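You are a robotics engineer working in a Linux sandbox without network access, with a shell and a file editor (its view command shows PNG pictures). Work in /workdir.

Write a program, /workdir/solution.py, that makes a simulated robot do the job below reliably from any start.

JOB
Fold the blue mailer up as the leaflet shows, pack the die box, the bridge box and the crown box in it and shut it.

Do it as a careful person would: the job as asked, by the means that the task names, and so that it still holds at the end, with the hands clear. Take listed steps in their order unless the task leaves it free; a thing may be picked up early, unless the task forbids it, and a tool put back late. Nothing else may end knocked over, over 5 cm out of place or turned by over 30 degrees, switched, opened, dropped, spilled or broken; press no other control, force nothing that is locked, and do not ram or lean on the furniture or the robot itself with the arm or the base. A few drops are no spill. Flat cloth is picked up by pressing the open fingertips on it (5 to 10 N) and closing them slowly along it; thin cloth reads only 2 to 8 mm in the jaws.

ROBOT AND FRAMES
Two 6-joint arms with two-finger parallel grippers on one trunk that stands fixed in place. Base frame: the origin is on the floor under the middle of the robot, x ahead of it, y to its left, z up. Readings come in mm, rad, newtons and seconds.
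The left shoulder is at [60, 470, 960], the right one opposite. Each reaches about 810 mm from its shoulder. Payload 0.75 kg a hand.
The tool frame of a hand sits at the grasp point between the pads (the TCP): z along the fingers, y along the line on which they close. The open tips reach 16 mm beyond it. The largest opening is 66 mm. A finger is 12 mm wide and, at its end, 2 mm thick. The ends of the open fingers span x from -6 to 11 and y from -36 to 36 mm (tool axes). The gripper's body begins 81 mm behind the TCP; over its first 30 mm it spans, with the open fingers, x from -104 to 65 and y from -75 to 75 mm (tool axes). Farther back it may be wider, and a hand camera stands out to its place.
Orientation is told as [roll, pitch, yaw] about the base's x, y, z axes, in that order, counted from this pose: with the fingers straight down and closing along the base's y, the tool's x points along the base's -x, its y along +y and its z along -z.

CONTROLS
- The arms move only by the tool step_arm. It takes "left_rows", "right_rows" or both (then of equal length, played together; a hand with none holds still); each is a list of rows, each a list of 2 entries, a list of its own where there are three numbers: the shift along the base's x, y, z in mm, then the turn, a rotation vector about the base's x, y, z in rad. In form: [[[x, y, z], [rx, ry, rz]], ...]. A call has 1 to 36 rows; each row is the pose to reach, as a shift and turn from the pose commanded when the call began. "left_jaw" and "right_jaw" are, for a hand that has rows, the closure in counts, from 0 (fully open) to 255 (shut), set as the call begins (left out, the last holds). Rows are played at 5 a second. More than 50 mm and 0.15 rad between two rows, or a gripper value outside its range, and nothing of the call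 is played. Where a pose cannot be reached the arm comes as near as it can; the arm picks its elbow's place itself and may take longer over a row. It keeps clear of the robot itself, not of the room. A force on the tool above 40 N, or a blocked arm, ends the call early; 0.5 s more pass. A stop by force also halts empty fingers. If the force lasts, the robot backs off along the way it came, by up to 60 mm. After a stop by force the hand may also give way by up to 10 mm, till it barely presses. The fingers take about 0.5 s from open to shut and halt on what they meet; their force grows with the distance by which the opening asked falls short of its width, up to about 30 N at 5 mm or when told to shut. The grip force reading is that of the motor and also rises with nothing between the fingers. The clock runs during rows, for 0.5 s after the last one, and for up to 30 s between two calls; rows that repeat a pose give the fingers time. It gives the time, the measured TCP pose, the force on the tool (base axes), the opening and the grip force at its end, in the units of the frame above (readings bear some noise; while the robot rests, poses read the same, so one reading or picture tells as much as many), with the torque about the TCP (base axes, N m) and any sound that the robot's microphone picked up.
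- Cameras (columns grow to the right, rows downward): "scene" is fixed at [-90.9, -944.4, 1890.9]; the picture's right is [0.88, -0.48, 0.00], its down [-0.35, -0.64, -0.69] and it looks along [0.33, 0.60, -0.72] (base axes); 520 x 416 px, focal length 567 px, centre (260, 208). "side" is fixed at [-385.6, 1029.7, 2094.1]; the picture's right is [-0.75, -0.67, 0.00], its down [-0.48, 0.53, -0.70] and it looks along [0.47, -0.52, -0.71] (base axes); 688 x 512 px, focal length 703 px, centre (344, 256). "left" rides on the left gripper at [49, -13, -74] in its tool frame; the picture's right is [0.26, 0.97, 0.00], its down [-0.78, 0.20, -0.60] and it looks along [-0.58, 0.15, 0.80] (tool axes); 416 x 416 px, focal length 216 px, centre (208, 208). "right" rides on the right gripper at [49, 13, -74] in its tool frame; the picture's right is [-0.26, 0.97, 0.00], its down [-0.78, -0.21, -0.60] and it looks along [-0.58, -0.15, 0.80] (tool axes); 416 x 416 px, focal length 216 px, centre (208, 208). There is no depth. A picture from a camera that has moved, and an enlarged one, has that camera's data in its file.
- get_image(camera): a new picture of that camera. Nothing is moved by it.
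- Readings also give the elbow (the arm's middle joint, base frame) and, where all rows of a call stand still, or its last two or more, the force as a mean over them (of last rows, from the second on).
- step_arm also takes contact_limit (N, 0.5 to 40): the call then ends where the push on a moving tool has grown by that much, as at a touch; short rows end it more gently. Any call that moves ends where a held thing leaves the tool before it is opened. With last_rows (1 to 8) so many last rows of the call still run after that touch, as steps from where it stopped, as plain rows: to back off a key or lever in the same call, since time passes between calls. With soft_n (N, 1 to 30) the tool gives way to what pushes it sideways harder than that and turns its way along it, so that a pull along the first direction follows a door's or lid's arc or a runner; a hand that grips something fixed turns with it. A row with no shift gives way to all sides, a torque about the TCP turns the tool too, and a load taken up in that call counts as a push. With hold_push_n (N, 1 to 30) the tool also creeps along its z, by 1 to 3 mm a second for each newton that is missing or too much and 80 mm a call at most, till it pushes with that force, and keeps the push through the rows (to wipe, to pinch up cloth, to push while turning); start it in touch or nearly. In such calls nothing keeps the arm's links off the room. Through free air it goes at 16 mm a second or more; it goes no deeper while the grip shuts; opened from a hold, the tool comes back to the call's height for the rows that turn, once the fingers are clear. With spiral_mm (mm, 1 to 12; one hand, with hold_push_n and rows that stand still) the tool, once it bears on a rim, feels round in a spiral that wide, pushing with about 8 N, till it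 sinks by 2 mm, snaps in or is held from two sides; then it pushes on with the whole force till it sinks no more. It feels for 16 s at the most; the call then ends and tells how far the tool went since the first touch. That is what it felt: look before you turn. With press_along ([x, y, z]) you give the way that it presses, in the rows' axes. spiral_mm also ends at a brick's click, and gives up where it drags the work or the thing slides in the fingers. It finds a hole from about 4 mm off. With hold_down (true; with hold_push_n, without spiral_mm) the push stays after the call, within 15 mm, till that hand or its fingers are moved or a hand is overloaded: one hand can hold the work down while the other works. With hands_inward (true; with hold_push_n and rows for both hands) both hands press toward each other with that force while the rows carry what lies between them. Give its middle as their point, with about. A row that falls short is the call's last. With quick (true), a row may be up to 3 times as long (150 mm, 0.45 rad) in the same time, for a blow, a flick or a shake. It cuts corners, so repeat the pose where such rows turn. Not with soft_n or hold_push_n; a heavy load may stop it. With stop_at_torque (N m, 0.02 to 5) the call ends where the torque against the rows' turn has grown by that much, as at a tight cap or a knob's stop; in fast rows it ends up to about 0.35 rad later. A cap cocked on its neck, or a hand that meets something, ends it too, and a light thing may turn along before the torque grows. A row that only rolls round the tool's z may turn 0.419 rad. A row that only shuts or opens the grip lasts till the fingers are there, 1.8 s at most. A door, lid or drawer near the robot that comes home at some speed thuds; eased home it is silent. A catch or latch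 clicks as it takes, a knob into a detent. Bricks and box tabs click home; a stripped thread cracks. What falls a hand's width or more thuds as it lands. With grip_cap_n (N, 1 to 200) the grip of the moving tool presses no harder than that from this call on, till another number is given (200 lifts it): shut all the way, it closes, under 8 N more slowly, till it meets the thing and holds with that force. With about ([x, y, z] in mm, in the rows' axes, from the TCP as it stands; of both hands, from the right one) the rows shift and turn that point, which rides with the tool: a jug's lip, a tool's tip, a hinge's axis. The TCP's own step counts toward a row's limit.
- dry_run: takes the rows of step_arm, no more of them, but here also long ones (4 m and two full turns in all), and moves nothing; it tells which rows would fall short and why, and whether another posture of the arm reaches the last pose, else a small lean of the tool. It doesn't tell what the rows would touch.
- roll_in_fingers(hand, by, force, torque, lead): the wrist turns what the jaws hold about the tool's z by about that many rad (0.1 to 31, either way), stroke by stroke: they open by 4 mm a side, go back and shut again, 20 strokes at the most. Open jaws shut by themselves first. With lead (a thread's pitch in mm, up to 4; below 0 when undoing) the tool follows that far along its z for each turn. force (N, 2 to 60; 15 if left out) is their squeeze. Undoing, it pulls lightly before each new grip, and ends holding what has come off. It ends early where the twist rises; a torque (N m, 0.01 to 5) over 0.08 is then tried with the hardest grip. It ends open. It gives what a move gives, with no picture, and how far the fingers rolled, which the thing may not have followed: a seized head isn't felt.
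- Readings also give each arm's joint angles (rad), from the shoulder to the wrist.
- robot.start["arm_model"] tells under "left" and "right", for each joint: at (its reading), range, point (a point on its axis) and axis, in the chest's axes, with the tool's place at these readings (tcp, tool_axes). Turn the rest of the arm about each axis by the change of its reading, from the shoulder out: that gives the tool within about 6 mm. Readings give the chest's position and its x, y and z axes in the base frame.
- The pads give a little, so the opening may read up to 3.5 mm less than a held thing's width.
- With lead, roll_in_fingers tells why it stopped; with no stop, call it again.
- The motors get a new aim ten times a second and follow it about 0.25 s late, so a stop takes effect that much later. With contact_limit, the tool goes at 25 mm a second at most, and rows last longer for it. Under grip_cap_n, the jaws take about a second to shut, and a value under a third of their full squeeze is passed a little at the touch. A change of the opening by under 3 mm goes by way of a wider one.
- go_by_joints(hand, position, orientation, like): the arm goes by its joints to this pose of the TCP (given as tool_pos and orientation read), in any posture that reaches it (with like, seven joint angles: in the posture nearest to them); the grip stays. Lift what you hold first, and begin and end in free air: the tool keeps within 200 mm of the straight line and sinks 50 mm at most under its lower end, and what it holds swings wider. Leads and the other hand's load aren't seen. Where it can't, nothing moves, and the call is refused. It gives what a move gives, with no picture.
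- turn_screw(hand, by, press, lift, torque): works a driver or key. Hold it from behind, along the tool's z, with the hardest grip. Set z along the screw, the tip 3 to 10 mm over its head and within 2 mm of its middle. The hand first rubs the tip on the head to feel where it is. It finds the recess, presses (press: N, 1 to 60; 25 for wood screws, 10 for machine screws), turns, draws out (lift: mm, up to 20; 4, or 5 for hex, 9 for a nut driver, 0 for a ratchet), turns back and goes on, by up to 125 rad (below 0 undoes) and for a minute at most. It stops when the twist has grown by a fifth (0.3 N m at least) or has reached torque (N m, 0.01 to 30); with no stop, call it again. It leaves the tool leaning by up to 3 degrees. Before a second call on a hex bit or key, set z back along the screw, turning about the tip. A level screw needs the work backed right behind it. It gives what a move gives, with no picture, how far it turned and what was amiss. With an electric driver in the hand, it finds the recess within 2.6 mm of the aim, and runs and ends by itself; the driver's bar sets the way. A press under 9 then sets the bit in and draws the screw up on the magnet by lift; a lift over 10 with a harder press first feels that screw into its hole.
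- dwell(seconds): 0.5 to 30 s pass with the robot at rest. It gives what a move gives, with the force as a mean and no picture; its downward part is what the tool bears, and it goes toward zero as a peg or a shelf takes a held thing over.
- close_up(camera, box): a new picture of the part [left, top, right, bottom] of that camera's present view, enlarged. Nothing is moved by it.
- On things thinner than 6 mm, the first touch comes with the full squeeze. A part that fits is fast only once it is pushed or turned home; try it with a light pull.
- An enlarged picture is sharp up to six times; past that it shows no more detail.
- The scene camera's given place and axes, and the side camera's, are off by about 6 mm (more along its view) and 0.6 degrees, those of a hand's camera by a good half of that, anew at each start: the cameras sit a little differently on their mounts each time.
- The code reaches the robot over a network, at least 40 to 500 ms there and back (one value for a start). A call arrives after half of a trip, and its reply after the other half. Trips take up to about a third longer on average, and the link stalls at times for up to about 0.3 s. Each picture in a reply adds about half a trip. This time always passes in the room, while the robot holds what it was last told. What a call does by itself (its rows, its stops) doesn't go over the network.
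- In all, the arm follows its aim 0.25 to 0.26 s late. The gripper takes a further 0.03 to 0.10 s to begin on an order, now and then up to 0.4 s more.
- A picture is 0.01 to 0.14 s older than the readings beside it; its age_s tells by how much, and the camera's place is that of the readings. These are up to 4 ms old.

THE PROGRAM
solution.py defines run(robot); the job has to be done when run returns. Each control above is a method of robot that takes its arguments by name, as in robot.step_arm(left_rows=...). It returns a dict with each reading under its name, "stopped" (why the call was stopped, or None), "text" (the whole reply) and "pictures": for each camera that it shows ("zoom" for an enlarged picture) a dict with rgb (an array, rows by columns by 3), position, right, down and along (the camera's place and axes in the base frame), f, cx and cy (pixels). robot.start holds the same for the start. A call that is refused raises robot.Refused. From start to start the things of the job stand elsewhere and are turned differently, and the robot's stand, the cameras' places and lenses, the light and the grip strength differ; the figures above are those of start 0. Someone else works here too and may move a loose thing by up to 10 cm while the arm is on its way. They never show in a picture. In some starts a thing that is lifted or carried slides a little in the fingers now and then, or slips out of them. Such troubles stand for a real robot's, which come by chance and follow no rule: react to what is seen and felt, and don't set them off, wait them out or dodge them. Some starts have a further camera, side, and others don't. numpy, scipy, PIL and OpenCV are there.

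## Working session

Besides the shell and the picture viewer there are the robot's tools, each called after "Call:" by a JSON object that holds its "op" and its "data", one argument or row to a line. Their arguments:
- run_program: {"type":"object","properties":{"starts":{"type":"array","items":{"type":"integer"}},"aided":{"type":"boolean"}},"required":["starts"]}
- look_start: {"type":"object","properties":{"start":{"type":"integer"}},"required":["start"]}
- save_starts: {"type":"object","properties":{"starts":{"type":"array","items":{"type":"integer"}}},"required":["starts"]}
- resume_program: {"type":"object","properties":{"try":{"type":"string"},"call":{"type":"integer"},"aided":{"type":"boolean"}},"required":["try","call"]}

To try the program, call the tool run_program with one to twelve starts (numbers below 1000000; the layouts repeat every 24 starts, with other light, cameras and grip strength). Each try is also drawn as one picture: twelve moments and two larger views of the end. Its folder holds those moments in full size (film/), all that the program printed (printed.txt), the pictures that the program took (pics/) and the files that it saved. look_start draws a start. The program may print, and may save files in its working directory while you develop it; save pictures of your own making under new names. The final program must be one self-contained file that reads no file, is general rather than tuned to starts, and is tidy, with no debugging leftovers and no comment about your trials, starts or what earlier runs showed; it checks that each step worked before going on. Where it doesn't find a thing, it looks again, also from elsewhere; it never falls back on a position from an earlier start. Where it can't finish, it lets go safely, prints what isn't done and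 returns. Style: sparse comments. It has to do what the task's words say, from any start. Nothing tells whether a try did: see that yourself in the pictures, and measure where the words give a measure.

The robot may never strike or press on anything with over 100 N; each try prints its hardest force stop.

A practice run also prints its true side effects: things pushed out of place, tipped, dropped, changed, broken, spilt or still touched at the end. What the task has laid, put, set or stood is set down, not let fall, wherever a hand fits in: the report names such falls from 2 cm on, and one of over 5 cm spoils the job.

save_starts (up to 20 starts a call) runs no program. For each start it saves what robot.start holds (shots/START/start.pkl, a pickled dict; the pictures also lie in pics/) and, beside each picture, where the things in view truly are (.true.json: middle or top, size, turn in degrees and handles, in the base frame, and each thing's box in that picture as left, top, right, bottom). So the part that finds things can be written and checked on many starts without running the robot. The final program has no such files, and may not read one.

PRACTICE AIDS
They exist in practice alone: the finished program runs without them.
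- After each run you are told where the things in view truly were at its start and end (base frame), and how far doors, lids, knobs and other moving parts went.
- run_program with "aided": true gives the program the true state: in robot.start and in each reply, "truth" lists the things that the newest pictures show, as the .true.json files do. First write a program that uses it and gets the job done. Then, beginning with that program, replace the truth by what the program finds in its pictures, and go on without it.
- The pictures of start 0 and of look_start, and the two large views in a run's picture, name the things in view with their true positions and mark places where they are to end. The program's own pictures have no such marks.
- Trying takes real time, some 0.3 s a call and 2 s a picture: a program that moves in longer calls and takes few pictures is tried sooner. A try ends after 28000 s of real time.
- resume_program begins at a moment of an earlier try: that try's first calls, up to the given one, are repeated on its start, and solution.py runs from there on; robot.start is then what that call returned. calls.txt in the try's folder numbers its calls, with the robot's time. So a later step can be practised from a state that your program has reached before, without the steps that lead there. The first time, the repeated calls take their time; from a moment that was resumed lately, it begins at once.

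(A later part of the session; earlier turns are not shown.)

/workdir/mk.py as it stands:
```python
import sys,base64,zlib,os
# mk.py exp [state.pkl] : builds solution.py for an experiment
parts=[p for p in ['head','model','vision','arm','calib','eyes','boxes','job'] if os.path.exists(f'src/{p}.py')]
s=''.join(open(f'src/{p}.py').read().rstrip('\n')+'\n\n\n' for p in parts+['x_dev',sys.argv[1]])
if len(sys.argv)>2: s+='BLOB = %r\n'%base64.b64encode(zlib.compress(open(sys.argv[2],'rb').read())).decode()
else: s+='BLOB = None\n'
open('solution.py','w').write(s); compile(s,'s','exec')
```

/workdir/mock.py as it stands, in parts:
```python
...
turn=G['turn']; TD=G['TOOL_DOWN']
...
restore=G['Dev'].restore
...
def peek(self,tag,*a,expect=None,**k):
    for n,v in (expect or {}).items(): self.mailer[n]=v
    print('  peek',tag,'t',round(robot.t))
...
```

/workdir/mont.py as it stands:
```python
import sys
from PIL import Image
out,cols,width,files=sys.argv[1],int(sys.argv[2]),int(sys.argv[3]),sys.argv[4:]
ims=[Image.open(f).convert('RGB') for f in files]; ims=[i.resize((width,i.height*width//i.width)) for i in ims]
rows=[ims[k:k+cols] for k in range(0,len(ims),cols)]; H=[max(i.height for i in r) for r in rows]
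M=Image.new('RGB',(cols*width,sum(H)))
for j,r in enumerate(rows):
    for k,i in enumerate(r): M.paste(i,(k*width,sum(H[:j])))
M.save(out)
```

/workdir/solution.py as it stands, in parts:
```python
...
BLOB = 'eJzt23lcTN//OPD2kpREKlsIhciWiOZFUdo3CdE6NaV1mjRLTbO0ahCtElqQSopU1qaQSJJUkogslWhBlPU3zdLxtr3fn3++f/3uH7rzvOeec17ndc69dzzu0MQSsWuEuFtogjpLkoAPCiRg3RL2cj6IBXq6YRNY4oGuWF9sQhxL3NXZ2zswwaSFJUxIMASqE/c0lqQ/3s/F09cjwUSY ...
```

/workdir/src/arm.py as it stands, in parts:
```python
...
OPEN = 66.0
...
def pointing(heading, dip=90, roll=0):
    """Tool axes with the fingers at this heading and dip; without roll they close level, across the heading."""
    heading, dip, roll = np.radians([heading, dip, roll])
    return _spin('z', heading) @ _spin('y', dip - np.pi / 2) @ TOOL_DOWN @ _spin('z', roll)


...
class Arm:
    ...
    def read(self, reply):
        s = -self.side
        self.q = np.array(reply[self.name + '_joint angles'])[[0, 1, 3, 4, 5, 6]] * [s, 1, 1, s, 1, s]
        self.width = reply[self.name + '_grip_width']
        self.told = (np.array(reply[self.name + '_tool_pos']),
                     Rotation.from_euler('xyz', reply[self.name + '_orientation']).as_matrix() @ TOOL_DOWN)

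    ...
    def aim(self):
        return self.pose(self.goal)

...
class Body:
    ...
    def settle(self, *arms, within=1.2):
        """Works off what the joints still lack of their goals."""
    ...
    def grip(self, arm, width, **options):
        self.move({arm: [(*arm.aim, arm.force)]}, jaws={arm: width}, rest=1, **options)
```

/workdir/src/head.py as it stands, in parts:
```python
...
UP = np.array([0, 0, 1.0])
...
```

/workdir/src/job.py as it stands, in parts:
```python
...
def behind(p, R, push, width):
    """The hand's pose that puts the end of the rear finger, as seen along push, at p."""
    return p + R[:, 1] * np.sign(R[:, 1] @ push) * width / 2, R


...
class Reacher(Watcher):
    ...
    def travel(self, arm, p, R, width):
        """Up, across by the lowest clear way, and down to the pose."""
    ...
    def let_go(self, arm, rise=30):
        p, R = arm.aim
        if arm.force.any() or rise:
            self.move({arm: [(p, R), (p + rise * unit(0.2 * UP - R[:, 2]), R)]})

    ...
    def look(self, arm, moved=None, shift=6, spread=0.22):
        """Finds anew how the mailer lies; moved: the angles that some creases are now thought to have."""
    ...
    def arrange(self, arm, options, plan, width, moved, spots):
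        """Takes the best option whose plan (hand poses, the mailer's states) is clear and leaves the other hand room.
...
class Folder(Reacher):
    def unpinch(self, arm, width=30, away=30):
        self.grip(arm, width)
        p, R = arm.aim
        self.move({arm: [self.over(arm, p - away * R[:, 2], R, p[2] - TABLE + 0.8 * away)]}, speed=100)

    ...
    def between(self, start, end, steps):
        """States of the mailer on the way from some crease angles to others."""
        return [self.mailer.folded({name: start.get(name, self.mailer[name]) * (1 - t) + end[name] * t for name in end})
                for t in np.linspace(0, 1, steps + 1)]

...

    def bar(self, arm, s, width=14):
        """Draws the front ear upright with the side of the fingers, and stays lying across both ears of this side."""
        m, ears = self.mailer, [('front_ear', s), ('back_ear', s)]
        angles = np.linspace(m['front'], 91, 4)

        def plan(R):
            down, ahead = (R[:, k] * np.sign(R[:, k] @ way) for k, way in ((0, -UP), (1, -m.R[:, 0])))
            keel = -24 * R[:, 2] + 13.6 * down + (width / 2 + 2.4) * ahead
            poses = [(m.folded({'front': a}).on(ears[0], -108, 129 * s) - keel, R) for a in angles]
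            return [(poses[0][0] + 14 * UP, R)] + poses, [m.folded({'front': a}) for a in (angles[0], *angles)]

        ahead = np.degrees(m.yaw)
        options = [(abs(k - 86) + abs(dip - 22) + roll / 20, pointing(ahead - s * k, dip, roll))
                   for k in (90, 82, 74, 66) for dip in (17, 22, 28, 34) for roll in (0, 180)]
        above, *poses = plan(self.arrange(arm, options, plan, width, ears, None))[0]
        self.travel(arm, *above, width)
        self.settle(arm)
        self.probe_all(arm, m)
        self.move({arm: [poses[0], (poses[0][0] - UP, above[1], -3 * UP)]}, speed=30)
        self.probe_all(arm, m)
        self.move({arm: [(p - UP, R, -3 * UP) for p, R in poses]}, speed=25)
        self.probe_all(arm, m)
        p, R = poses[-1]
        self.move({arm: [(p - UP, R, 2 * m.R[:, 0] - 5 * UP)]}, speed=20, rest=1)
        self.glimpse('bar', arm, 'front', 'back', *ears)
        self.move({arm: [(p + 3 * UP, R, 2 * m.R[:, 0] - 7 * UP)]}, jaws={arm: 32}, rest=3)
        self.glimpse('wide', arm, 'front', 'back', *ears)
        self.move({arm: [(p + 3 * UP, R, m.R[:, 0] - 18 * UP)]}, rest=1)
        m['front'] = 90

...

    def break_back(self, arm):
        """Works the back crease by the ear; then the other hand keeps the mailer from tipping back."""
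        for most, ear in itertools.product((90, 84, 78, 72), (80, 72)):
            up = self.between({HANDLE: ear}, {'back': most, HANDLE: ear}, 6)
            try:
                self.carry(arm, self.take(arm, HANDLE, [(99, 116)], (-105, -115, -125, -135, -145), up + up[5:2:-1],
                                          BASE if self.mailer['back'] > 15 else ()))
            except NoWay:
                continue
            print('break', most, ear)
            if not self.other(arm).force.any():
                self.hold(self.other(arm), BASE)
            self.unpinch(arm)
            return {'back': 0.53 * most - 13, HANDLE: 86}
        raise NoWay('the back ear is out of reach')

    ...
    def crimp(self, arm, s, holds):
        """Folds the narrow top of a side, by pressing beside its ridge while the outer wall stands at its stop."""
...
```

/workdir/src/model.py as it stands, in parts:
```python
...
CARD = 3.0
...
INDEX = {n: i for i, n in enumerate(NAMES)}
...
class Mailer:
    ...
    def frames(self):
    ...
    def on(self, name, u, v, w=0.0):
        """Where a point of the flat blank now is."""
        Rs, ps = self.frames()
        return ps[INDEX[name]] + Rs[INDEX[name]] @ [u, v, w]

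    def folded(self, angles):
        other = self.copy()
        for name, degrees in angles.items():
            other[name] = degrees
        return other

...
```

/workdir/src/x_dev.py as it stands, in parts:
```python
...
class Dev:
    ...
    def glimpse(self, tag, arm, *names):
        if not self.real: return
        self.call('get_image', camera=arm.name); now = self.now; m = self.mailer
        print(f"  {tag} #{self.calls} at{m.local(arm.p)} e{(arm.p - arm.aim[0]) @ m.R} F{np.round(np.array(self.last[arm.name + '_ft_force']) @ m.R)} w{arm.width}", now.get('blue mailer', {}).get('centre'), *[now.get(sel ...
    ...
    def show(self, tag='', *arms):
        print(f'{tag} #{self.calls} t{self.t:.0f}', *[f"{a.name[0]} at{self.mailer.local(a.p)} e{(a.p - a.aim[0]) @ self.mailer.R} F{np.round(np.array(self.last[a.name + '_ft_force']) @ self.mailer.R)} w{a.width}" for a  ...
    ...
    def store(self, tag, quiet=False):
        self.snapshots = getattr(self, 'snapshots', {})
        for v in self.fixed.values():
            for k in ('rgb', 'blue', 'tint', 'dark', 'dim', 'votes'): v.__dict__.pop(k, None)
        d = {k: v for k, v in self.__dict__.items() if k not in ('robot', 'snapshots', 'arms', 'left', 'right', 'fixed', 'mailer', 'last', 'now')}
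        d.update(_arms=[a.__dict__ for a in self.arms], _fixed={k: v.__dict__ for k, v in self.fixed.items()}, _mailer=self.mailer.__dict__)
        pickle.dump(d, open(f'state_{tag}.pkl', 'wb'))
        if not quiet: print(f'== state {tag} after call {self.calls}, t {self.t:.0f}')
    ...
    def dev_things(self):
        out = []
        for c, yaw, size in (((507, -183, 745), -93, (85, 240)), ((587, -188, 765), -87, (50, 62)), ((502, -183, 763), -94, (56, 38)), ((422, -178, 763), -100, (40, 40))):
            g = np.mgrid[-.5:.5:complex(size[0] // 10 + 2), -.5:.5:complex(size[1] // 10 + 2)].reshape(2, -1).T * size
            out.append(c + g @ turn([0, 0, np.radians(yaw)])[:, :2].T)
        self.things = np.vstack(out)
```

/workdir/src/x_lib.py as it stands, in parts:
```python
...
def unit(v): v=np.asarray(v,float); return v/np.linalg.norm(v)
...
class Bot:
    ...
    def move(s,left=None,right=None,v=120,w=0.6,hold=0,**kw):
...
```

```bash
cd /workdir; cat src/x_dev.py src/e28.py src/e30.py; ls runs | tail -14; ls start0/pics
```

```text
import pickle
from PIL import Image
np.set_printoptions(precision=1, suppress=True, linewidth=200)
class Dev:
    n = 0
    calls = 0
    def call(self, control, **a):
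        r = super().call(control, **a)
        self.calls += 1
        if 'truth' in r:
            self.now = {t['name']: t for t in r['truth']}
            self.T = {**(self.T if control in ('get_image', 'close_up') else {}), **self.now} if control in ('get_image', 'close_up') else {}
        if 't' in r: self.t = r['t']
        if 'left_tool_pos' in r: self.last = r
        if r.get('stopped') or 'click' in r.get('text', '') or 'thud' in r.get('text', '') or 'sound' in r:
            print('   !!', r.get('stopped'), r.get('sound'), [l for l in r['text'].split('\n') if 'click' in l or 'thud' in l][:2])
        return r
    whys = []; T = {}; now = {}
    @property
    def real(self): return type(self.robot).__name__ != 'Mock'
    def glimpse(self, tag, arm, *names):
        if not self.real: return
        self.call('get_image', camera=arm.name); now = self.now; m = self.mailer
        print(f"  {tag} #{self.calls} at{m.local(arm.p)} e{(arm.p - arm.aim[0]) @ m.R} F{np.round(np.array(self.last[arm.name + '_ft_force']) @ m.R)} w{arm.width}", now.get('blue mailer', {}).get('centre'), *[now.get(self.true_name(n), {}).get('now') for n in names])
    def saw(self, m, views):
        T = self.T; t = T.get('blue mailer'); ab = lambda n: n[:2] if isinstance(n, str) else 'rl'[n[1] > 0] + ''.join(w[0] for w in n[0].split('_'))
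        out = []
        for n in NAMES[1:]:
            k = T.get(self.true_name(n), {}).get('now')
            if abs(m[n] - self.said.get(n, 0)) > 4 or k is not None and abs(k - m[n]) > 3.5:
                out.append(f"{ab(n)}={m[n]:.0f}" + (f"({k:.0f})" if k is not None and abs(k - m[n]) > 2 else '?' if k is None and T else ''))
                self.said = {**self.said, n: m[n]}
        print(f"  saw z{self.n} #{self.calls} t{self.t:.0f} {m.p[:2]} {np.degrees(m.yaw):.1f}", f"e{(m.p - t['centre'])} {np.degrees(m.yaw) - t['yaw'] - 90:.1f}" if t else '', f"{share_found(views):.2f}", *out)
        pickle.dump(dict(tag='look', truth=T, before=self.mailer.__dict__, mailer=m.copy().__dict__, arms=[(a.q, a.offset, a.width) for a in self.arms],
                         views={k: {j: x for j, x in v.__dict__.items() if j not in ('blue', 'tint', 'dark', 'dim', 'votes')} for k, v in enumerate(views)}), open(f'v{self.n:02d}.pkl', 'wb'))
        ims = []
        for v in views:
            im = v.rgb.copy()
            for p in edges_in_view(m, v)[2][::2]: cv2.circle(im, np.round(p - .5).astype(int).tolist(), 1, (255, 255, 0), -1)
            ims.append(cv2.resize(im, (v.width * 416 // v.height, 416)))
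        self.keep(np.hstack(ims), 'look')
    said = {}
    def look(self, *a, **k):
        m = super().look(*a, **k); self.store(str(self.calls), quiet=True); return m
    def hindrance(self, arm, poses, width, touch=(), alone=False, margin=4, mailer=None):
        why = super().hindrance(arm, poses, width, touch, alone, margin, mailer)
        if why == 'the card' and len(poses) == 1 and mailer:
            out = []
            for n in NAMES:
                c = mailer.cloud([k for k in NAMES if k != n]); r = c[c[:, 2] > TABLE + 5]
                out.append((body_gap(c, *poses[0][:2]) - 2, 'body', str(n)))
                if n not in touch: out.append((finger_gap(r, *poses[0][:2], width), 'finger', str(n)))
            why = ' '.join(min(out)[1:])
        return why
    def why(self, why, poses): self.whys = self.whys + [why]
    def chosen(self, arm, poses, stance, gap):
        m = self.mailer; f = lambda v: np.round(v @ m.R, 2).tolist()
        print(f"     {arm.name} z{f(poses[0][1][:, 2])}>{f(poses[-1][1][:, 2])} x{poses[0][1][:, 0] @ m.R} other at{m.local(stance[0])} z{f(stance[1][:, 2])} gap {gap:.0f}")
    def arrange(self, *a):
        self.whys = []
        try: return super().arrange(*a)
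        except Trouble:
            import collections; print('      ', collections.Counter(self.whys)); raise
    probing = True
    def probe(self, tag, arm, name, width):
        if not self.probing: return
        self.call('get_image', camera=arm.name); R = arm.R; m = self.mailer
        y = R[:, 1] * np.sign(R[:, 1] @ -self.outward(name)); now = getattr(self, 'now', {})
        print(f" {tag} tip{m.local(arm.p - width / 2 * y - sole(R))} e{(arm.p - arm.aim[0]) @ m.R} a={now.get(self.true_name(name), {}).get('now')} c{now.get('blue mailer', {}).get('centre')} w{arm.width}")
    def probe_all(self, arm, m):
        if self.probing != 2: return
        v = self.fixed_view('side', m.at(20, 0, 50), 260); self.keep(v.rgb, 'p')
        self.ang(f"  e{(arm.p - arm.aim[0]) @ m.R} w{arm.width}", 2.5)
    def show(self, tag='', *arms):
        print(f'{tag} #{self.calls} t{self.t:.0f}', *[f"{a.name[0]} at{self.mailer.local(a.p)} e{(a.p - a.aim[0]) @ self.mailer.R} F{np.round(np.array(self.last[a.name + '_ft_force']) @ self.mailer.R)} w{a.width}" for a in arms or self.arms])
    def ang(self, tag='', thr=0.9):
        now = getattr(self, 'now', {})
        m = now.get('blue mailer', {})
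        ab = lambda n: ''.join(w[0] for w in n.split()[2:]) + ('' if len(n.split()) > 3 else n.split()[-1][1:])
        print('  ', tag, m.get('centre'), m.get('yaw'), m.get('tilt'), ' '.join(f"{ab(n)}={t['now']:.0f}" for n, t in sorted(now.items()) if 'now' in t and abs(t['now']) > thr))
    def snap(self, tag, centre=None, radius=200, cams=None):
        for name in cams or self.fixed:
            v = self.fixed_view(name, self.mailer.at(20, 0, 50) if centre is None else centre, radius) if name in self.fixed else self.hand_view(getattr(self, name))
            self.keep(v.rgb, f'{tag}_{name}')
            self.ang(tag + ' ' + name)
    def keep(self, rgb, name):
        Image.fromarray(rgb).save(f'z{self.n:02d}_{name}.png'); self.n += 1
    def store(self, tag, quiet=False):
        self.snapshots = getattr(self, 'snapshots', {})
        for v in self.fixed.values():
            for k in ('rgb', 'blue', 'tint', 'dark', 'dim', 'votes'): v.__dict__.pop(k, None)
        d = {k: v for k, v in self.__dict__.items() if k not in ('robot', 'snapshots', 'arms', 'left', 'right', 'fixed', 'mailer', 'last', 'now')}
        d.update(_arms=[a.__dict__ for a in self.arms], _fixed={k: v.__dict__ for k, v in self.fixed.items()}, _mailer=self.mailer.__dict__)
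        pickle.dump(d, open(f'state_{tag}.pkl', 'wb'))
        if not quiet: print(f'== state {tag} after call {self.calls}, t {self.t:.0f}')
    def restore(self, robot, blob):
        import base64, zlib
        d = pickle.loads(zlib.decompress(base64.b64decode(blob)))
        def make(cls, dd):
            o = cls.__new__(cls); o.__dict__.update(dd); return o
        self.left, self.right = self.arms = [make(Arm, a) for a in d.pop('_arms')]
        self.fixed = {k: make(View, v) for k, v in d.pop('_fixed').items()}
        self.mailer = make(Mailer, d.pop('_mailer'))
        self.__dict__.update(d); self.robot = robot; self.last = robot.start
        return self
    TRUE = {'front': 'front wall', 'back': 'back wall', 'lid': 'lid', 'tuck': 'tuck flap', 'front_ear': 'front ear', 'back_ear': 'back ear', 'wing': 'lid wing', 'outer': 'outer wall', 'top': 'wall top', 'inner': 'inner wall'}
    def true_name(self, n):
        return 'blue mailer ' + (self.TRUE[n] if isinstance(n, str) else ('left ' if n[1] > 0 else 'right ') + self.TRUE[n[0]])
    def peek(self, tag, centre=None, radius=220, hands=None, save=True, expect=None, keep=False):
        m = self.mailer.copy() if keep else self.mailer; T = {}; views = {}
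        for name in list(self.fixed) + [a.name for a in (self.arms if hands is None else hands)]:
            views[name] = self.fixed_view(name, m.at(30, 0, 50) if centre is None else centre, radius) if name in self.fixed else self.hand_view(getattr(self, name))
            T.update(self.now)
        self.now = T; before = m.copy()
        for n in NAMES[1:]:
            t = T.get(self.true_name(n))
            if t: m[n] = t['now']
        t = T.get('blue mailer')
        if t:
            if not hasattr(self, 'bias'): self.bias = (m.p - t['centre'], m.yaw - np.radians(t['yaw']))
            m.p, m.R = np.r_[(t['centre'] + self.bias[0])[:2], 741.5], turn([0, 0, np.radians(t['yaw']) + self.bias[1]])
        if save:
            pickle.dump(dict(tag=tag, truth=T, before=before.__dict__, mailer=m.copy().__dict__, arms=[(a.q, a.offset, a.width) for a in self.arms],
                             views={k: {j: x for j, x in v.__dict__.items() if j not in ('blue', 'tint', 'dark', 'dim', 'votes')} for k, v in views.items()}), open(f'v{self.n:02d}_{tag}.pkl', 'wb'))
            H = 416
            self.keep(np.hstack([cv2.resize(v.rgb, (v.width * H // v.height, H)) for v in views.values()]), tag)
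        if not keep: fit(m, list(views.values()), unsure(1.5, 0.7, creases=0.5), reaches=(4, 3, 2, 1.5))
        self.ang(tag); self.T = T
    def dev_things(self):
        out = []
        for c, yaw, size in (((507, -183, 745), -93, (85, 240)), ((587, -188, 765), -87, (50, 62)), ((502, -183, 763), -94, (56, 38)), ((422, -178, 763), -100, (40, 40))):
            g = np.mgrid[-.5:.5:complex(size[0] // 10 + 2), -.5:.5:complex(size[1] // 10 + 2)].reshape(2, -1).T * size
            out.append(c + g @ turn([0, 0, np.radians(yaw)])[:, :2].T)
        self.things = np.vstack(out)
class X(Dev, Job): pass
def run(robot):
    b = X.__new__(X).restore(robot, BLOB); L, R = b.arms; o, t, i = [(k, 1) for k in ('outer', 'top', 'inner')]
    b.T = {}; b.dev_things(); b.probing = 1; b.station = 408, 150, .14; b.stations = [b.station, eval(__import__('os').environ.get('ST', '372,140,.21'))]
    for k in range(16):
        step = b.next_fold()
        if not step: break
        b.advance(step)
    else: return
    up = b.raise_back(L); b.look(R, {'back': 78, 'lid': 8})
    if abs(b.mailer['back'] - 78) > 10: return
    b.push_ear(R, ('back_ear', -1)); b.move({L: [(*up[:2], -3 * UP)]}, speed=50); b.look(R, {('back_ear', -1): 88, 'back': 88})
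    if abs(b.mailer['back_ear', -1] - 88) > 20: return
    b.bar(R, -1); b.glimpse('bar', R, 'front', 'back', 'lid', ('front_ear', -1), ('back_ear', -1)); b.store('bar'); b.let_go(L, 0); b.unpinch(L); b.look(L, {'lid': 0}); b.store('free')
    b.roll(L, 1, None); b.store('rolled')
    g = lambda tag: b.glimpse(tag, L, o, t, i, 'front', 'back')
    g('loose'); p, A = L.aim
    for cap in (7, 14):
        b.grip(L, 0, grip_cap_n=cap); g(f'cap{cap}')
        b.move({L: [(p - 2 * UP, A, -10 * UP)]}, speed=20, rest=2); g('down')
        b.move({L: [(L.p, A)]}, speed=20); p = L.p
    b.store('pressed')
    b.grip(L, 20, grip_cap_n=200); g('open20'); b.grip(L, 36); g('open36'); b.peek('open', keep=True)
class X(Dev, Job): pass
def run(robot):
    b = X.__new__(X).restore(robot, BLOB); L, R = b.arms; o, t, i = [(k, 1) for k in ('outer', 'top', 'inner')]
    b.T = {}; b.dev_things(); b.probing = 1
    b.bar(R, -1); b.glimpse('bar', R, 'front', 'back', 'lid', ('front_ear', -1), ('back_ear', -1)); b.let_go(L, 0); b.unpinch(L); b.look(L, {'lid': 0, 'back': 88}); b.store('free')
    b.look(L, b.crimp(L, 1, None)); b.store('crimped'); b.ease(R)
    b.roll(L, 1, None); b.store('rolled')
    g = lambda tag: b.glimpse(tag, L, o, t, i, 'front', 'back')
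    g('loose'); p, A = L.aim
    for cap in (7, 20):
        b.grip(L, 0, grip_cap_n=cap); g(f'cap{cap}')
        b.move({L: [(p - 2 * UP, A, -12 * UP)]}, speed=20, rest=2); g('down')
        b.move({L: [(L.p, A)]}, speed=20); p = L.p
    b.store('pressed')
    b.grip(L, 20, grip_cap_n=200); g('open20'); b.grip(L, 36); g('open36'); b.peek('open', keep=True)
066_start22
067_start22
068_start22
069_start22
070_start22
071_start22
072_start22
073_start22
075_start22
076_start22
077_start22
078_start22
079_start22
080_start22
000_left.json
000_left.png
000_right.json
000_right.png
000_scene.json
000_scene.png
000_side.json
000_side.png
```

```bash
cd /workdir; ls runs/080_start22 runs/075_start22 | head -80; cat runs/075_start22/printed.txt | tail -40; cat runs/080_start22/printed.txt | tail -20
```

```text
runs/075_start22:
calls.txt
film
film.png
pics
printed.txt
solution.py
state_194.pkl
state_207.pkl
state_218.pkl
state_232.pkl
state_bar.pkl
state_free.pkl
state_pressed.pkl
state_rolled.pkl
v11.pkl
v12.pkl
v13.pkl
v14.pkl
v15_open.pkl
z11_look.png
z12_look.png
z13_look.png
z14_look.png
z15_open.png

runs/080_start22:
calls.txt
film
film.png
pics
printed.txt
solution.py
v14.pkl
v15.pkl
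v16.pkl
v17.pkl
v18.pkl
v19.pkl
z14_look.png
z15_look.png
z16_look.png
z17_look.png
z18_look.png
z19_look.png
fold the left outer wall
     left z[-0.0, -0.59, -0.81]>[0.0, -0.05, -1.0] x[-1. -0.  0.] other at[  -0.  -195.     3.6] z[0.33, 0.26, -0.91] gap 35
hook 50
  saw z11 #194 t434 [375.1 144.9] 12.0 e[ 1.1 -0.1 -0.5] 0.0 0.71 fr=64 lfe=78(83) lo=42 li=44(37)
     left z[-0.42, -0.87, -0.27]>[0.1, -0.87, -0.49] x[-0.7  0.5 -0.5] other at[   0.8 -195.6    3.6] z[0.33, 0.26, -0.91] gap 41
  saw z12 #207 t459 [375.  144.7] 12.2 e[ 1.  -1.3 -0.5] -0.8 0.73 ba=78 li=8 li=45(37)
     right z[0.37, 0.8, -0.47]>[0.37, 0.8, -0.47] x[-0.2 -0.4 -0.9] other at[ 74.6  71.9 121.9] z[-0.04, -0.87, -0.5] gap 106
  saw z13 #218 t486 [371.5 145.3] 12.0 e[ 0.5 -1.7 -0.5] -0.0 0.65 ba=88(83) li=9(20) lfe=77(82) li=45(37) rbe=88?
     right z[-0.0, 0.93, -0.37]>[-0.0, 0.93, -0.37] x[-0.  -0.4 -0.9] other at[ 48.8  70.9 122.2] z[0.1, -0.87, -0.49] gap 103
  bar #224 at[ -2.7 -70.5  52.9] e[ 0.3 -4.6 -0.4] F[ 3.  3. 26.] w12.6 [371.0, 147.0, 741.0] 92.5 None 18.8 73.4 92.7
== state bar after call 224, t 503
  saw z14 #232 t513 [372.  144.7] 11.9 e[ 1.  -2.3 -0.5] -0.1 0.62 fr=92 li=4? lfe=78(88) lo=37? lt=-4(1) li=43(37) rfe=80(73)
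== state free after call 232, t 513
     left z[0.21, -0.2, -0.96]>[0.21, -0.03, -0.98] x[1.  0.  0.2] other at[ -3.2 -65.2  53.4] z[-0.0, 0.93, -0.37] gap 97
  roll6 #236 at[ -5.4 103.7  81.8] e[0.6 0.7 0.6] F[-3.  8.  2.] w39.9 [371.0, 147.0, 742.0] 88.6 2.5 42.4 None
  roll7 #238 at[-21.1  78.6  72.1] e[-15.1 -18.6  -3.9] F[-0.  7.  4.] w40.1 [371.0, 147.0, 741.0] 90.3 12.2 78.0 None
  roll8 #240 at[-21.3  81.8  64.1] e[-15.3 -12.1  -4.3] F[-4. -0.  7.] w40.4 [371.0, 147.0, 741.0] 88.6 12.2 97.3 None
  roll9 #242 at[-20.4  89.9  56.5] e[-14.4  -4.2  -5.2] F[ -2. -11.   9.] w41.0 [371.0, 147.0, 741.0] 86.1 10.6 121.5 None
  roll10 #244 at[ -7.6 100.3  54.3] e[-1.6  3.2 -1.3] F[  1. -13.  12.] w41.6 [377.0, 155.0, 741.0] 87.8 8.4 129.5 None
  roll11 #246 at[-5.5 86.2 26. ] e[ 0.5 -2.   1.7] F[-2.  5.  5.] w39.8 [377.0, 156.0, 742.0] 90.3 8.7 140.6 91.5
  roll12 #248 at[-5.7 82.2 23. ] e[ 0.3 -2.6  1. ] F[-2.  5.  4.] w39.8 [377.0, 156.0, 742.0] 90.2 7.8 140.3 91.5
== state rolled after call 252, t 543
  loose #253 at[-7.2 89.6 20.3] e[-1.2  4.8 -1.7] F[0. 1. 4.] w18.8 [377.0, 158.0, 742.0] 90.4 36.6 130.0 91.4 None
  cap7 #255 at[-6.8 90.2 20.2] e[-0.8  5.4 -1.8] F[1. 0. 5.] w18.2 [378.0, 158.0, 742.0] 90.4 39.4 128.5 91.4 None
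  down #257 at[-6.8 91.4 15.9] e[-0.8  6.7 -4.1] F[-0.  1. 10.] w17.5 [378.0, 158.0, 741.0] 90.4 43.6 126.6 91.4 None
  cap14 #260 at[-4.9 92.9 14.8] e[ 1.9  1.5 -1.1] F[ 2. -7.  3.] w14.0 [378.0, 158.0, 741.0] 90.4 49.5 124.6 91.4 None
  down #262 at[-3.9 95.1 13.9] e[1.2 3.  0.8] F[-1.  3. 19.] w9.7 [378.0, 158.0, 741.0] 90.4 58.8 120.7 91.3 None
== state pressed after call 263, t 556
  open20 #265 at[-3.1 95.2 14.2] e[0.8 0.2 0.3] F[ 3. -8. -3.] w19.9 [378.0, 159.0, 743.0] 90.3 53.0 121.6 91.4 None
  open36 #267 at[-2.2 95.7 14.5] e[1.7 0.6 0.6] F[ 5. -6. -4.] w36.4 [378.0, 159.0, 743.0] 89.8 47.1 119.4 91.4 None
   open [378.0, 159.0, 743.0] -82.0 1 fw=91 lbe=90 lfe=90 liw=119 low=90 lwt=47 rbe=79 rfe=52 row=2
  bar #230 at[ -1.5 -77.3  57.2] e[  1.5 -11.5  -0.2] F[-5. -3. 26.] w29.2 [366.0, 145.0, 742.0] 86.0 None 31.8 62.8 85.0
  saw z14 #238 t516 [366.6 147.9] 15.4 e[ 6.6 -0.1 -6.5] -4.6 0.13 fr=89? li=-0? lfe=77(84) lo=41(37) li=46(37) rfe=79(50) rbe=88(73) ro=0(5)
  saw z15 #238 t516 [368.7 138.9] 22.7 e[ 8.7 -9.1 -6.5] 2.7 0.19 lfe=78(84) li=45(37) rfe=79(50) rbe=88(73) ro=-0(5)
  saw z16 #242 t526 [365.3 148.7] 15.9 e[ 5.3  0.7 -7.5] -4.1 0.15 ba=51(38) li=-0(14) rfe=79(50) rbe=88(73) ro=0(5)
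  saw z17 #242 t526 [361.1 143.8] 19.9 e[ 1.1 -4.2 -7.5] -0.1 0.24 ba=49(38) li=-1(14) rfe=79(50) rbe=88(73) ro=1(5)
  saw z18 #246 t536 [366.7 149.1] 15.6 e[ 6.7  1.1 -7.5] -4.4 0.15 ba=53(38) lfe=77(84) lo=42(37) li=46(37) rfe=79(50) rbe=88(73) ro=0(5)
  saw z19 #246 t536 [361.  145.5] 19.4 e[ 1.  -2.5 -7.5] -0.6 0.21 ba=49(38) lfe=77(84) lo=41(37) li=46(37) rfe=79(50) rbe=88(73) ro=1(5)
Traceback (most recent call last):
  File "solution.py", line 1634, in run
    b.bar(R, -1); b.glimpse('bar', R, 'front', 'back', 'lid', ('front_ear', -1), ('back_ear', -1)); b.let_go(L, 0); b.unpinch(L); b.look(L, {'lid': 0, 'back': 88}); b.store('free')
                                                                                                                                  ~~~~~~^^^^^^^^^^^^^^^^^^^^^^^^^^^
  File "solution.py", line 1537, in look
    m = super().look(*a, **k); self.store(str(self.calls), quiet=True); return m
  File "solution.py", line 1053, in look
    raise Trouble('the mailer was lost from sight')
<run_path>.Trouble: the mailer was lost from sight
```

View /workdir/start0/pics/000_side.png

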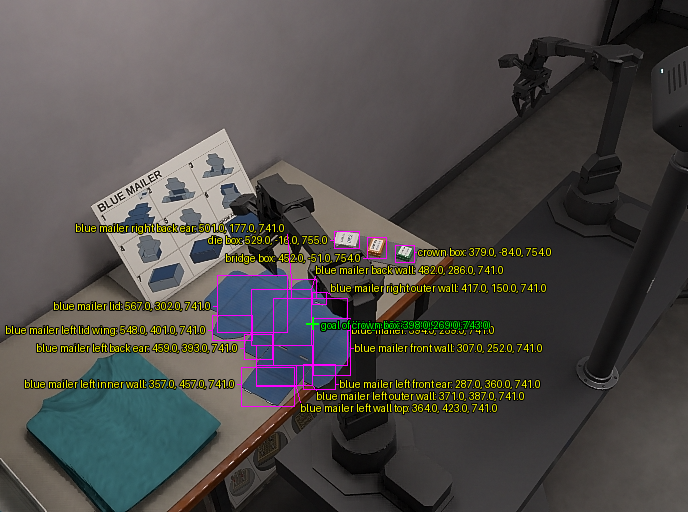

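View /workdir/runs/075_start22/z15_open.png

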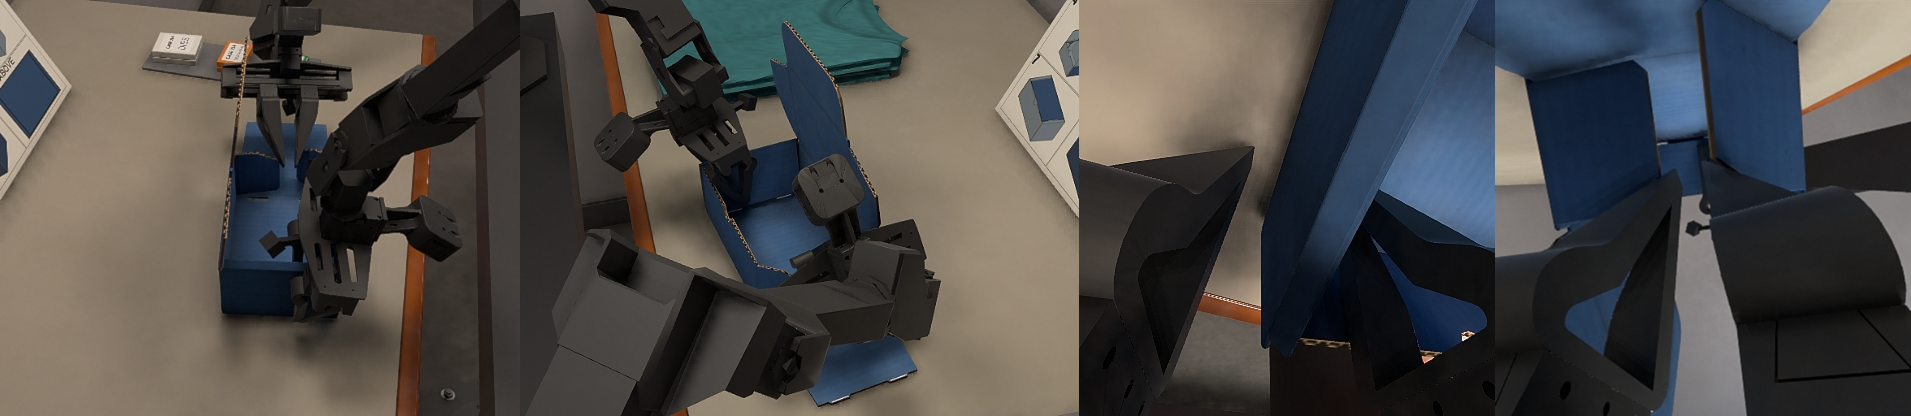

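View /workdir/runs/075_start22/z13_look.png

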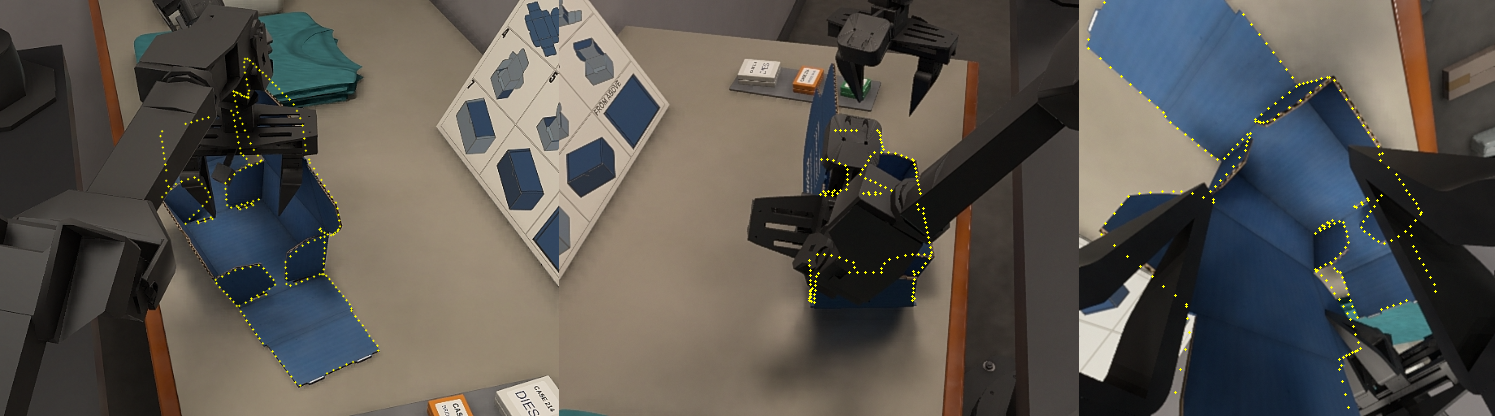

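```bash
cd /workdir
python - <<'E'
s=open('src/job.py').read()
a=s.index("    def bar(self"); b=s.index("    def break_back")
s=s[:a]+'''    def hug(self, arm, s):
        """Holds both walls up with one hand: a finger outside the front wall, the other pressing on the back ear."""
        m, ears = self.mailer, [('front_ear', s), ('back_ear', s)]
        states = self.between({}, {'front': 86}, 3)

        def plan(R):
            poses = []
            for state in states:
                lean = turn(np.radians(0.6 * (state['front'] - 86)) * m.R[:, 1]) @ R
                poses.append(behind(state.on('front', -115.5, 64 * s, -CARD / 2), lean, m.R[:, 0], OPEN))
            (p, lean), upward = poses[0], unit(m.on('front', -121, 0) - m.on('front', -57, 0))
            p = p - 4 * m.R[:, 0]
            return [(p + 25 * upward, lean), (p - 2 * upward, lean)] + poses[1:], states[:1] + states

        options = [(abs(k - 88) + abs(dip - 22) + roll / 20, pointing(np.degrees(m.yaw) - s * k, dip, roll))
                   for k in (90, 82, 74) for dip in (17, 22, 28, 34) for roll in (0, 180)]
        above, *poses = plan(self.arrange(arm, options, plan, OPEN, [*ears, 'front'], None))[0]
        self.travel(arm, *above, OPEN)
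        self.settle(arm)
        self.move({arm: poses}, speed=40)
        self.glimpse('swung', arm, 'front', 'back', *ears)
        p, R = poses[-1]
        self.move({arm: [(p - 2 * UP, R, 2 * m.R[:, 0] - 6 * UP)]}, speed=20, rest=1)
        self.glimpse('landed', arm, 'front', 'back', *ears)
        m['front'] = 86

'''+s[b:]
open('src/job.py','w').write(s)
E
cat > src/e31.py <<'E'
class X(Dev, Job): pass
def run(robot):
    b = X.__new__(X).restore(robot, BLOB); L, R = b.arms; o, t, i = [(k, 1) for k in ('outer', 'top', 'inner')]
    b.T = {}; b.dev_things(); b.probing = 1
    w = lambda tag: b.glimpse(tag, R, 'front', 'back', 'lid', ('front_ear', -1), ('back_ear', -1))
    b.hug(R, -1); b.grip(R, 60); w('60'); b.peek('hug', keep=True)
    b.let_go(L, 0); b.unpinch(L); w('alone'); b.look(L, {'lid': 0, 'back': 88, 'front': 86}); b.store('free')
    if b.mailer['back'] < 75: return
    b.look(L, b.crimp(L, 1, None)); w('crimped'); b.store('crimped')
    b.roll(L, 1, None); b.store('rolled')
    g = lambda tag: b.glimpse(tag, L, o, t, i, 'front', 'back')
    g('loose'); p, A = L.aim
    for cap in (7, 20):
        b.grip(L, 0, grip_cap_n=cap); g(f'cap{cap}')
        b.move({L: [(p - 2 * UP, A, -12 * UP)]}, speed=20, rest=2); g('down')
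        b.move({L: [(L.p, A)]}, speed=20); p = L.p
    b.store('pressed')
    b.grip(L, 20, grip_cap_n=200); g('open20'); b.grip(L, 36); g('open36'); b.peek('open', keep=True)
E
python mk.py e31 runs/075_start22/state_218.pkl && python mock.py 2>&1 | tail -20
```

```text
     right z[0.08, 0.93, -0.37]>[-0.0, 0.93, -0.37] x[ 0.2 -0.4 -0.9] other at[ 48.8  70.9 122.2] z[0.1, -0.87, -0.49] gap 103
  peek hug t 11
  look t 20
     left z[0.21, -0.2, -0.96]>[0.21, -0.03, -0.98] x[1.  0.  0.2] other at[-29.1 -64.   56.8] z[-0.0, 0.93, -0.37] gap 99
  look t 44
     left z[0.21, -0.2, -0.96]>[0.21, -0.03, -0.98] x[1.  0.  0.2] other at[-29.1 -64.   56.8] z[-0.0, 0.93, -0.37] gap 90
  peek open t 68
```

Call:
{"op": "resume_program", "data": {
  "try": "075_start22",
  "call": 218,
  "aided": true
}}

```text
start 22: the program crashed; ended at 514 s after 18 calls; force stops 0; side effects: case mailer front is still touched; case mailer right front ear is still touched; picture: runs/081_start22/film.png
truly, at the start (base frame, mm): blue mailer middle [374.0, 163.0, 741.0], turned -80.0 degrees; die box middle [587.0, -188.0, 755.0], turned -87.0 degrees; blue mailer inside top [378.0, 164.0, 743.0], turned -80.0 degrees; bridge box middle [502.0, -183.0, 754.0], turned -94.0 degrees; crown box middle [422.0, -178.0, 754.0], turned -100.0 degrees; blue mailer front wall middle [286.0, 148.0, 741.0], turned to 0.0 degrees (shut 90.0, open 0.0); blue mailer right front ear middle [306.0, 40.0, 741.0], turned to -0.0 degrees (shut 90.0, open 0.0); blue mailer right outer wall middle [395.0, 44.0, 741.0], turned to -0.0 degrees (shut 90.0, open 0.0); blue mailer right wall top middle [401.0, 9.0, 741.0], turned to 0.0 degrees (shut 90.0, open 0.0); blue mailer back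 wall middle [461.0, 179.0, 741.0], turned to 0.0 degrees (shut 90.0, open 0.0); blue mailer left front ear middle [268.0, 256.0, 741.0], turned to -0.0 degrees (shut 90.0, open 0.0); blue mailer right back ear middle [479.0, 70.0, 741.0], turned to 0.0 degrees (shut 90.0, open 0.0); blue mailer left outer wall middle [353.0, 282.0, 741.0], turned to -0.0 degrees (shut 90.0, open 0.0); blue mailer right inner wall middle [407.0, -26.0, 741.0], turned to 0.0 degrees (shut 90.0, open 0.0); blue mailer left wall top middle [346.0, 318.0, 741.0], turned to 0.0 degrees (shut 90.0, open 0.0); blue mailer left back ear middle [441.0, 287.0, 741.0], turned to 0.0 degrees (shut 90.0, open 0.0)
truly, at the end (base frame, mm): blue mailer middle [368.0, 146.0, 742.0], turned -63.0 degrees; die box middle [587.0, -188.0, 755.0], turned -87.0 degrees; blue mailer inside top [372.0, 148.0, 743.0], turned -63.0 degrees; bridge box middle [502.0, -183.0, 754.0], turned -94.0 degrees; crown box middle [422.0, -178.0, 754.0], turned -100.0 degrees; blue mailer right front ear middle [376.0, 48.0, 776.0], turned to 77.3 degrees (shut 90.0, open 0.0); blue mailer right outer wall middle [423.0, 38.0, 742.0], turned to 0.3 degrees (shut 90.0, open 0.0); blue mailer front wall middle [313.0, 118.0, 774.0], turned to 80.7 degrees (shut 90.0, open 0.0); blue mailer right wall top middle [439.0, 6.0, 742.0], turned to -0.4 degrees (shut 90.0, open 0.0); blue mailer right back ear middle [466.0, 101.0, 780.0], turned to 91.6 degrees (shut 90.0, open 0.0); blue mailer right inner wall middle [455.0, -26.0, 742.0], turned to 0.3 degrees (shut 90.0, open 0.0); blue mailer left inner wall middle [299.0, 283.0, 816.0], turned to 37.1 degrees (shut 90.0, open 0.0); blue mailer left front ear middle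 [295.0, 208.0, 776.0], turned to 82.7 degrees (shut 90.0, open 0.0); blue mailer left wall top middle [304.0, 274.0, 783.0], turned to 1.2 degrees (shut 90.0, open 0.0); blue mailer back wall middle [442.0, 183.0, 761.0], turned to 36.3 degrees (shut 90.0, open 0.0); blue mailer left back ear middle [389.0, 253.0, 780.0], turned to 86.1 degrees (shut 90.0, open 0.0)
truly, parts that move: blue mailer front wall turns from 90 (shut) to 0 (open) degrees: 0 at the start, 0 to 88.9 on the way, 80.7 at the end; blue mailer right front ear turns from 90 (shut) to 0 (open) degrees: -0 at the start, -0 to 79.4 on the way, 77.3 at the end; blue mailer right outer wall turns from 90 (shut) to 0 (open) degrees: -0 at the start, -0 to 0.3 on the way, 0.3 at the end; blue mailer right wall top turns from 90 (shut) to 0 (open) degrees: 0 at the start, -0.4 to 0 on the way, -0.4 at the end; blue mailer back wall turns from 90 (shut) to 0 (open) degrees: 0 at the start, 0 to 79.8 on the way, 36.3 at the end; blue mailer left front ear turns from 90 (shut) to 0 (open) degrees: -0 at the start, -0 to 82.7 on the way, 82.7 at the end; blue mailer right back ear turns from 90 (shut) to 0 (open) degrees: 0 at the start, 0 to 92.2 on the way, 91.6 at the end; blue mailer left outer wall turns from 90 (shut) to 0 (open) degrees: -0 at the start, -0 to 39.1 on the way, 39.1 at the end
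     right z[0.08, 0.93, -0.37]>[-0.0, 0.93, -0.37] x[ 0.2 -0.4 -0.9] other at[ 48.8  70.9 122.2] z[0.1, -0.87, -0.49] gap 103
  swung #222 at[-32.5 -62.9  57.7] e[-3.4  1.1 -1.1] F[-11.  -6.   4.] w65.6 [370.0, 146.0, 741.0] 85.7 None 79.4 92.2
  landed #224 at[-31.5 -65.1  52.6] e[-2.4 -1.1 -4.1] F[-6.  0. 10.] w65.6 [371.0, 146.0, 741.0] 84.8 None 79.4 91.8
  60 #226 at[-24.8 -74.8  41.5] e[  4.3 -10.8 -15.2] F[-4. -1.  3.] w59.7 [374.0, 145.0, 741.0] 88.4 None 22.0 79.4 91.7
   hug [374.0, 145.0, 741.0] -76.0 0 fw=88 lbe=86 liw=37 llw=-3 lid=22 rbe=92 rfe=79
  alone #234 at[-21.7 -77.9  40.2] e[  7.4 -13.9 -16.6] F[-3. -1.  4.] w60.5 [361.0, 146.0, 746.0] 87.0 None 13.4 75.0 91.6
   !! stopped in row 14 (right hand): the held thing left the tool; the commanded pose is now the measured one None []
Traceback (most recent call last):
  File "solution.py", line 1621, in run
    b.let_go(L, 0); b.unpinch(L); w('alone'); b.look(L, {'lid': 0, 'back': 88, 'front': 86}); b.store('free')
                                              ~~~~~~^^^^^^^^^^^^^^^^^^^^^^^^^^^^^^^^^^^^^^^^
  File "solution.py", line 1522, in look
    m = super().look(*a, **k); self.store(str(self.calls), quiet=True); return m
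  File "solution.py", line 1041, in look
    self.overlook(arm, turned)
    ~~~~~~~~~~~~~^^^^^^^^^^^^^
  File "solution.py", line 1024, in overlook
    return self.travel(arm, *pose, OPEN)
           ~~~~~~~~~~~^^^^^^^^^^^^^^^^^^
  File "solution.py", line 1008, in travel
    self.move({arm: [*way, (p, R)]}, jaws={arm: width})
    ~~~~~~~~~^^^^^^^^^^^^^^^^^^^^^^^^^^^^^^^^^^^^^^^^^^
  File "solution.py", line 681, in move
    self.play(poses, options)
    ~~~~~~~~~^^^^^^^^^^^^^^^^
  File "solution.py", line 704, in play
    raise Trouble(f"a move was cut short: {reply['stopped'] or short[0]}")
<run_path>.Trouble: a move was cut short: stopped in row 14 (right hand): the held thing left the tool; the commanded pose is now the measured one
```

View /workdir/runs/081_start22/z14_hug.png

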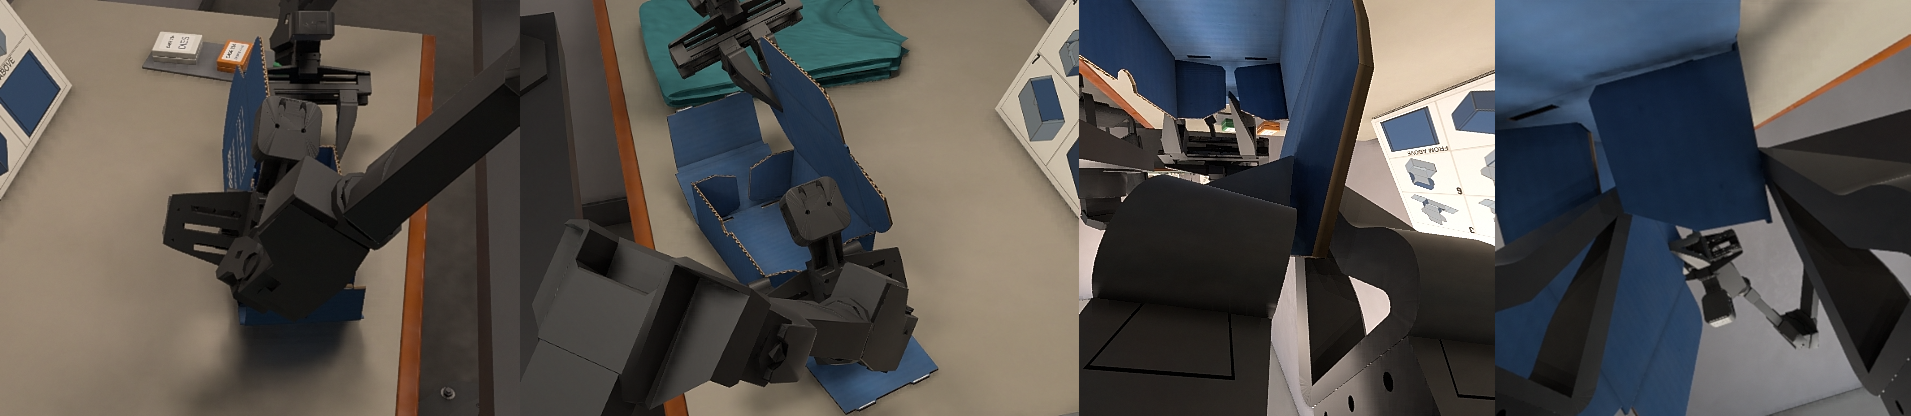

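```bash
cd /workdir; ls runs/081_start22/pics | tail; python mont.py /tmp/a.png 3 500 $(ls runs/081_start22/pics/*right.png | head -3)
```

```text
270_zoom.json
270_zoom.png
271_zoom.json
271_zoom.png
272_left.json
272_left.png
273_right.json
273_right.png
277_right.json
277_right.png
```

View /tmp/a.png

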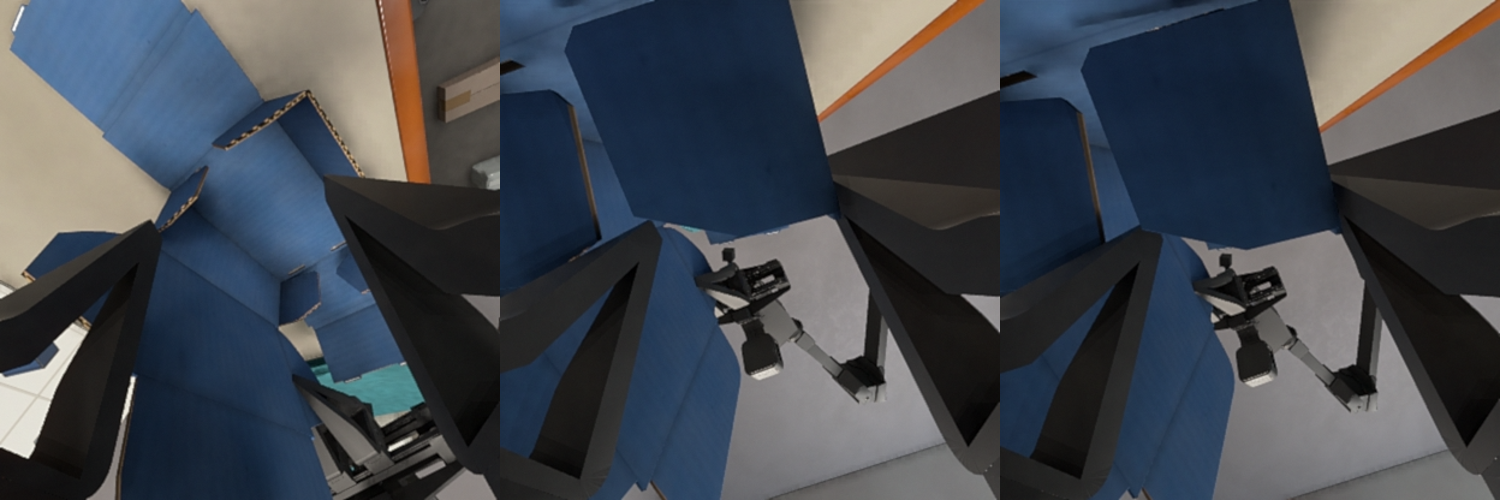

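```bash
cd /workdir; sed -i "s/states = self.between({}, {'front': 86}, 3)/states = self.between({}, {'front': 89}, 3)/; s/(state\['front'\] - 86)/(state['front'] - 89)/; s/m\['front'\] = 86/m['front'] = 88/; s/(p - 2 \* UP, R, 2 \* m.R\[:, 0\] - 6 \* UP)/(p - 2 * UP, R, 1.5 * m.R[:, 0] - 8 * UP)/; s/self.move({arm: poses}, speed=40)/self.move({arm: [(*pose, k * 0.25 * m.R[:, 0]) for k, pose in enumerate(poses)]}, speed=40)/" src/job.py
python - <<'E'
s=open('/workdir/src/e31.py').read()
s=s.replace("""    b.hug(R, -1); b.grip(R, 60); w('60'); b.peek('hug', keep=True)""","""    m = b.mailer; fr = lambda a, c: m.folded({'back': a, 'lid': c}); G = fr(89, 13).frames()[0][INDEX['lid']].T @ L.aim[1]
    pose = lambda a, c: (fr(a, c).on('lid', 180, 72), fr(a, c).frames()[0][INDEX['lid']] @ G)
    b.move({L: [(*pose(83, 14), -8 * UP), (*pose(93, 8), -8 * UP - 2.5 * m.R[:, 0])]}, speed=30); w('up'); b.show('', L)
    m['back'], m['lid'] = 91, 10
    b.hug(R, -1); b.peek('hug', keep=True)""")
open('/workdir/src/e31.py','w').write(s)
E
python mk.py e31 runs/075_start22/state_218.pkl && python mock.py 2>&1 | tail -3
```

```text
  look t 46
     left z[0.21, -0.2, -0.96]>[0.21, -0.03, -0.98] x[1.  0.  0.2] other at[-26. -64.  57.] z[-0.0, 0.93, -0.37] gap 91
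  peek open t 70
```

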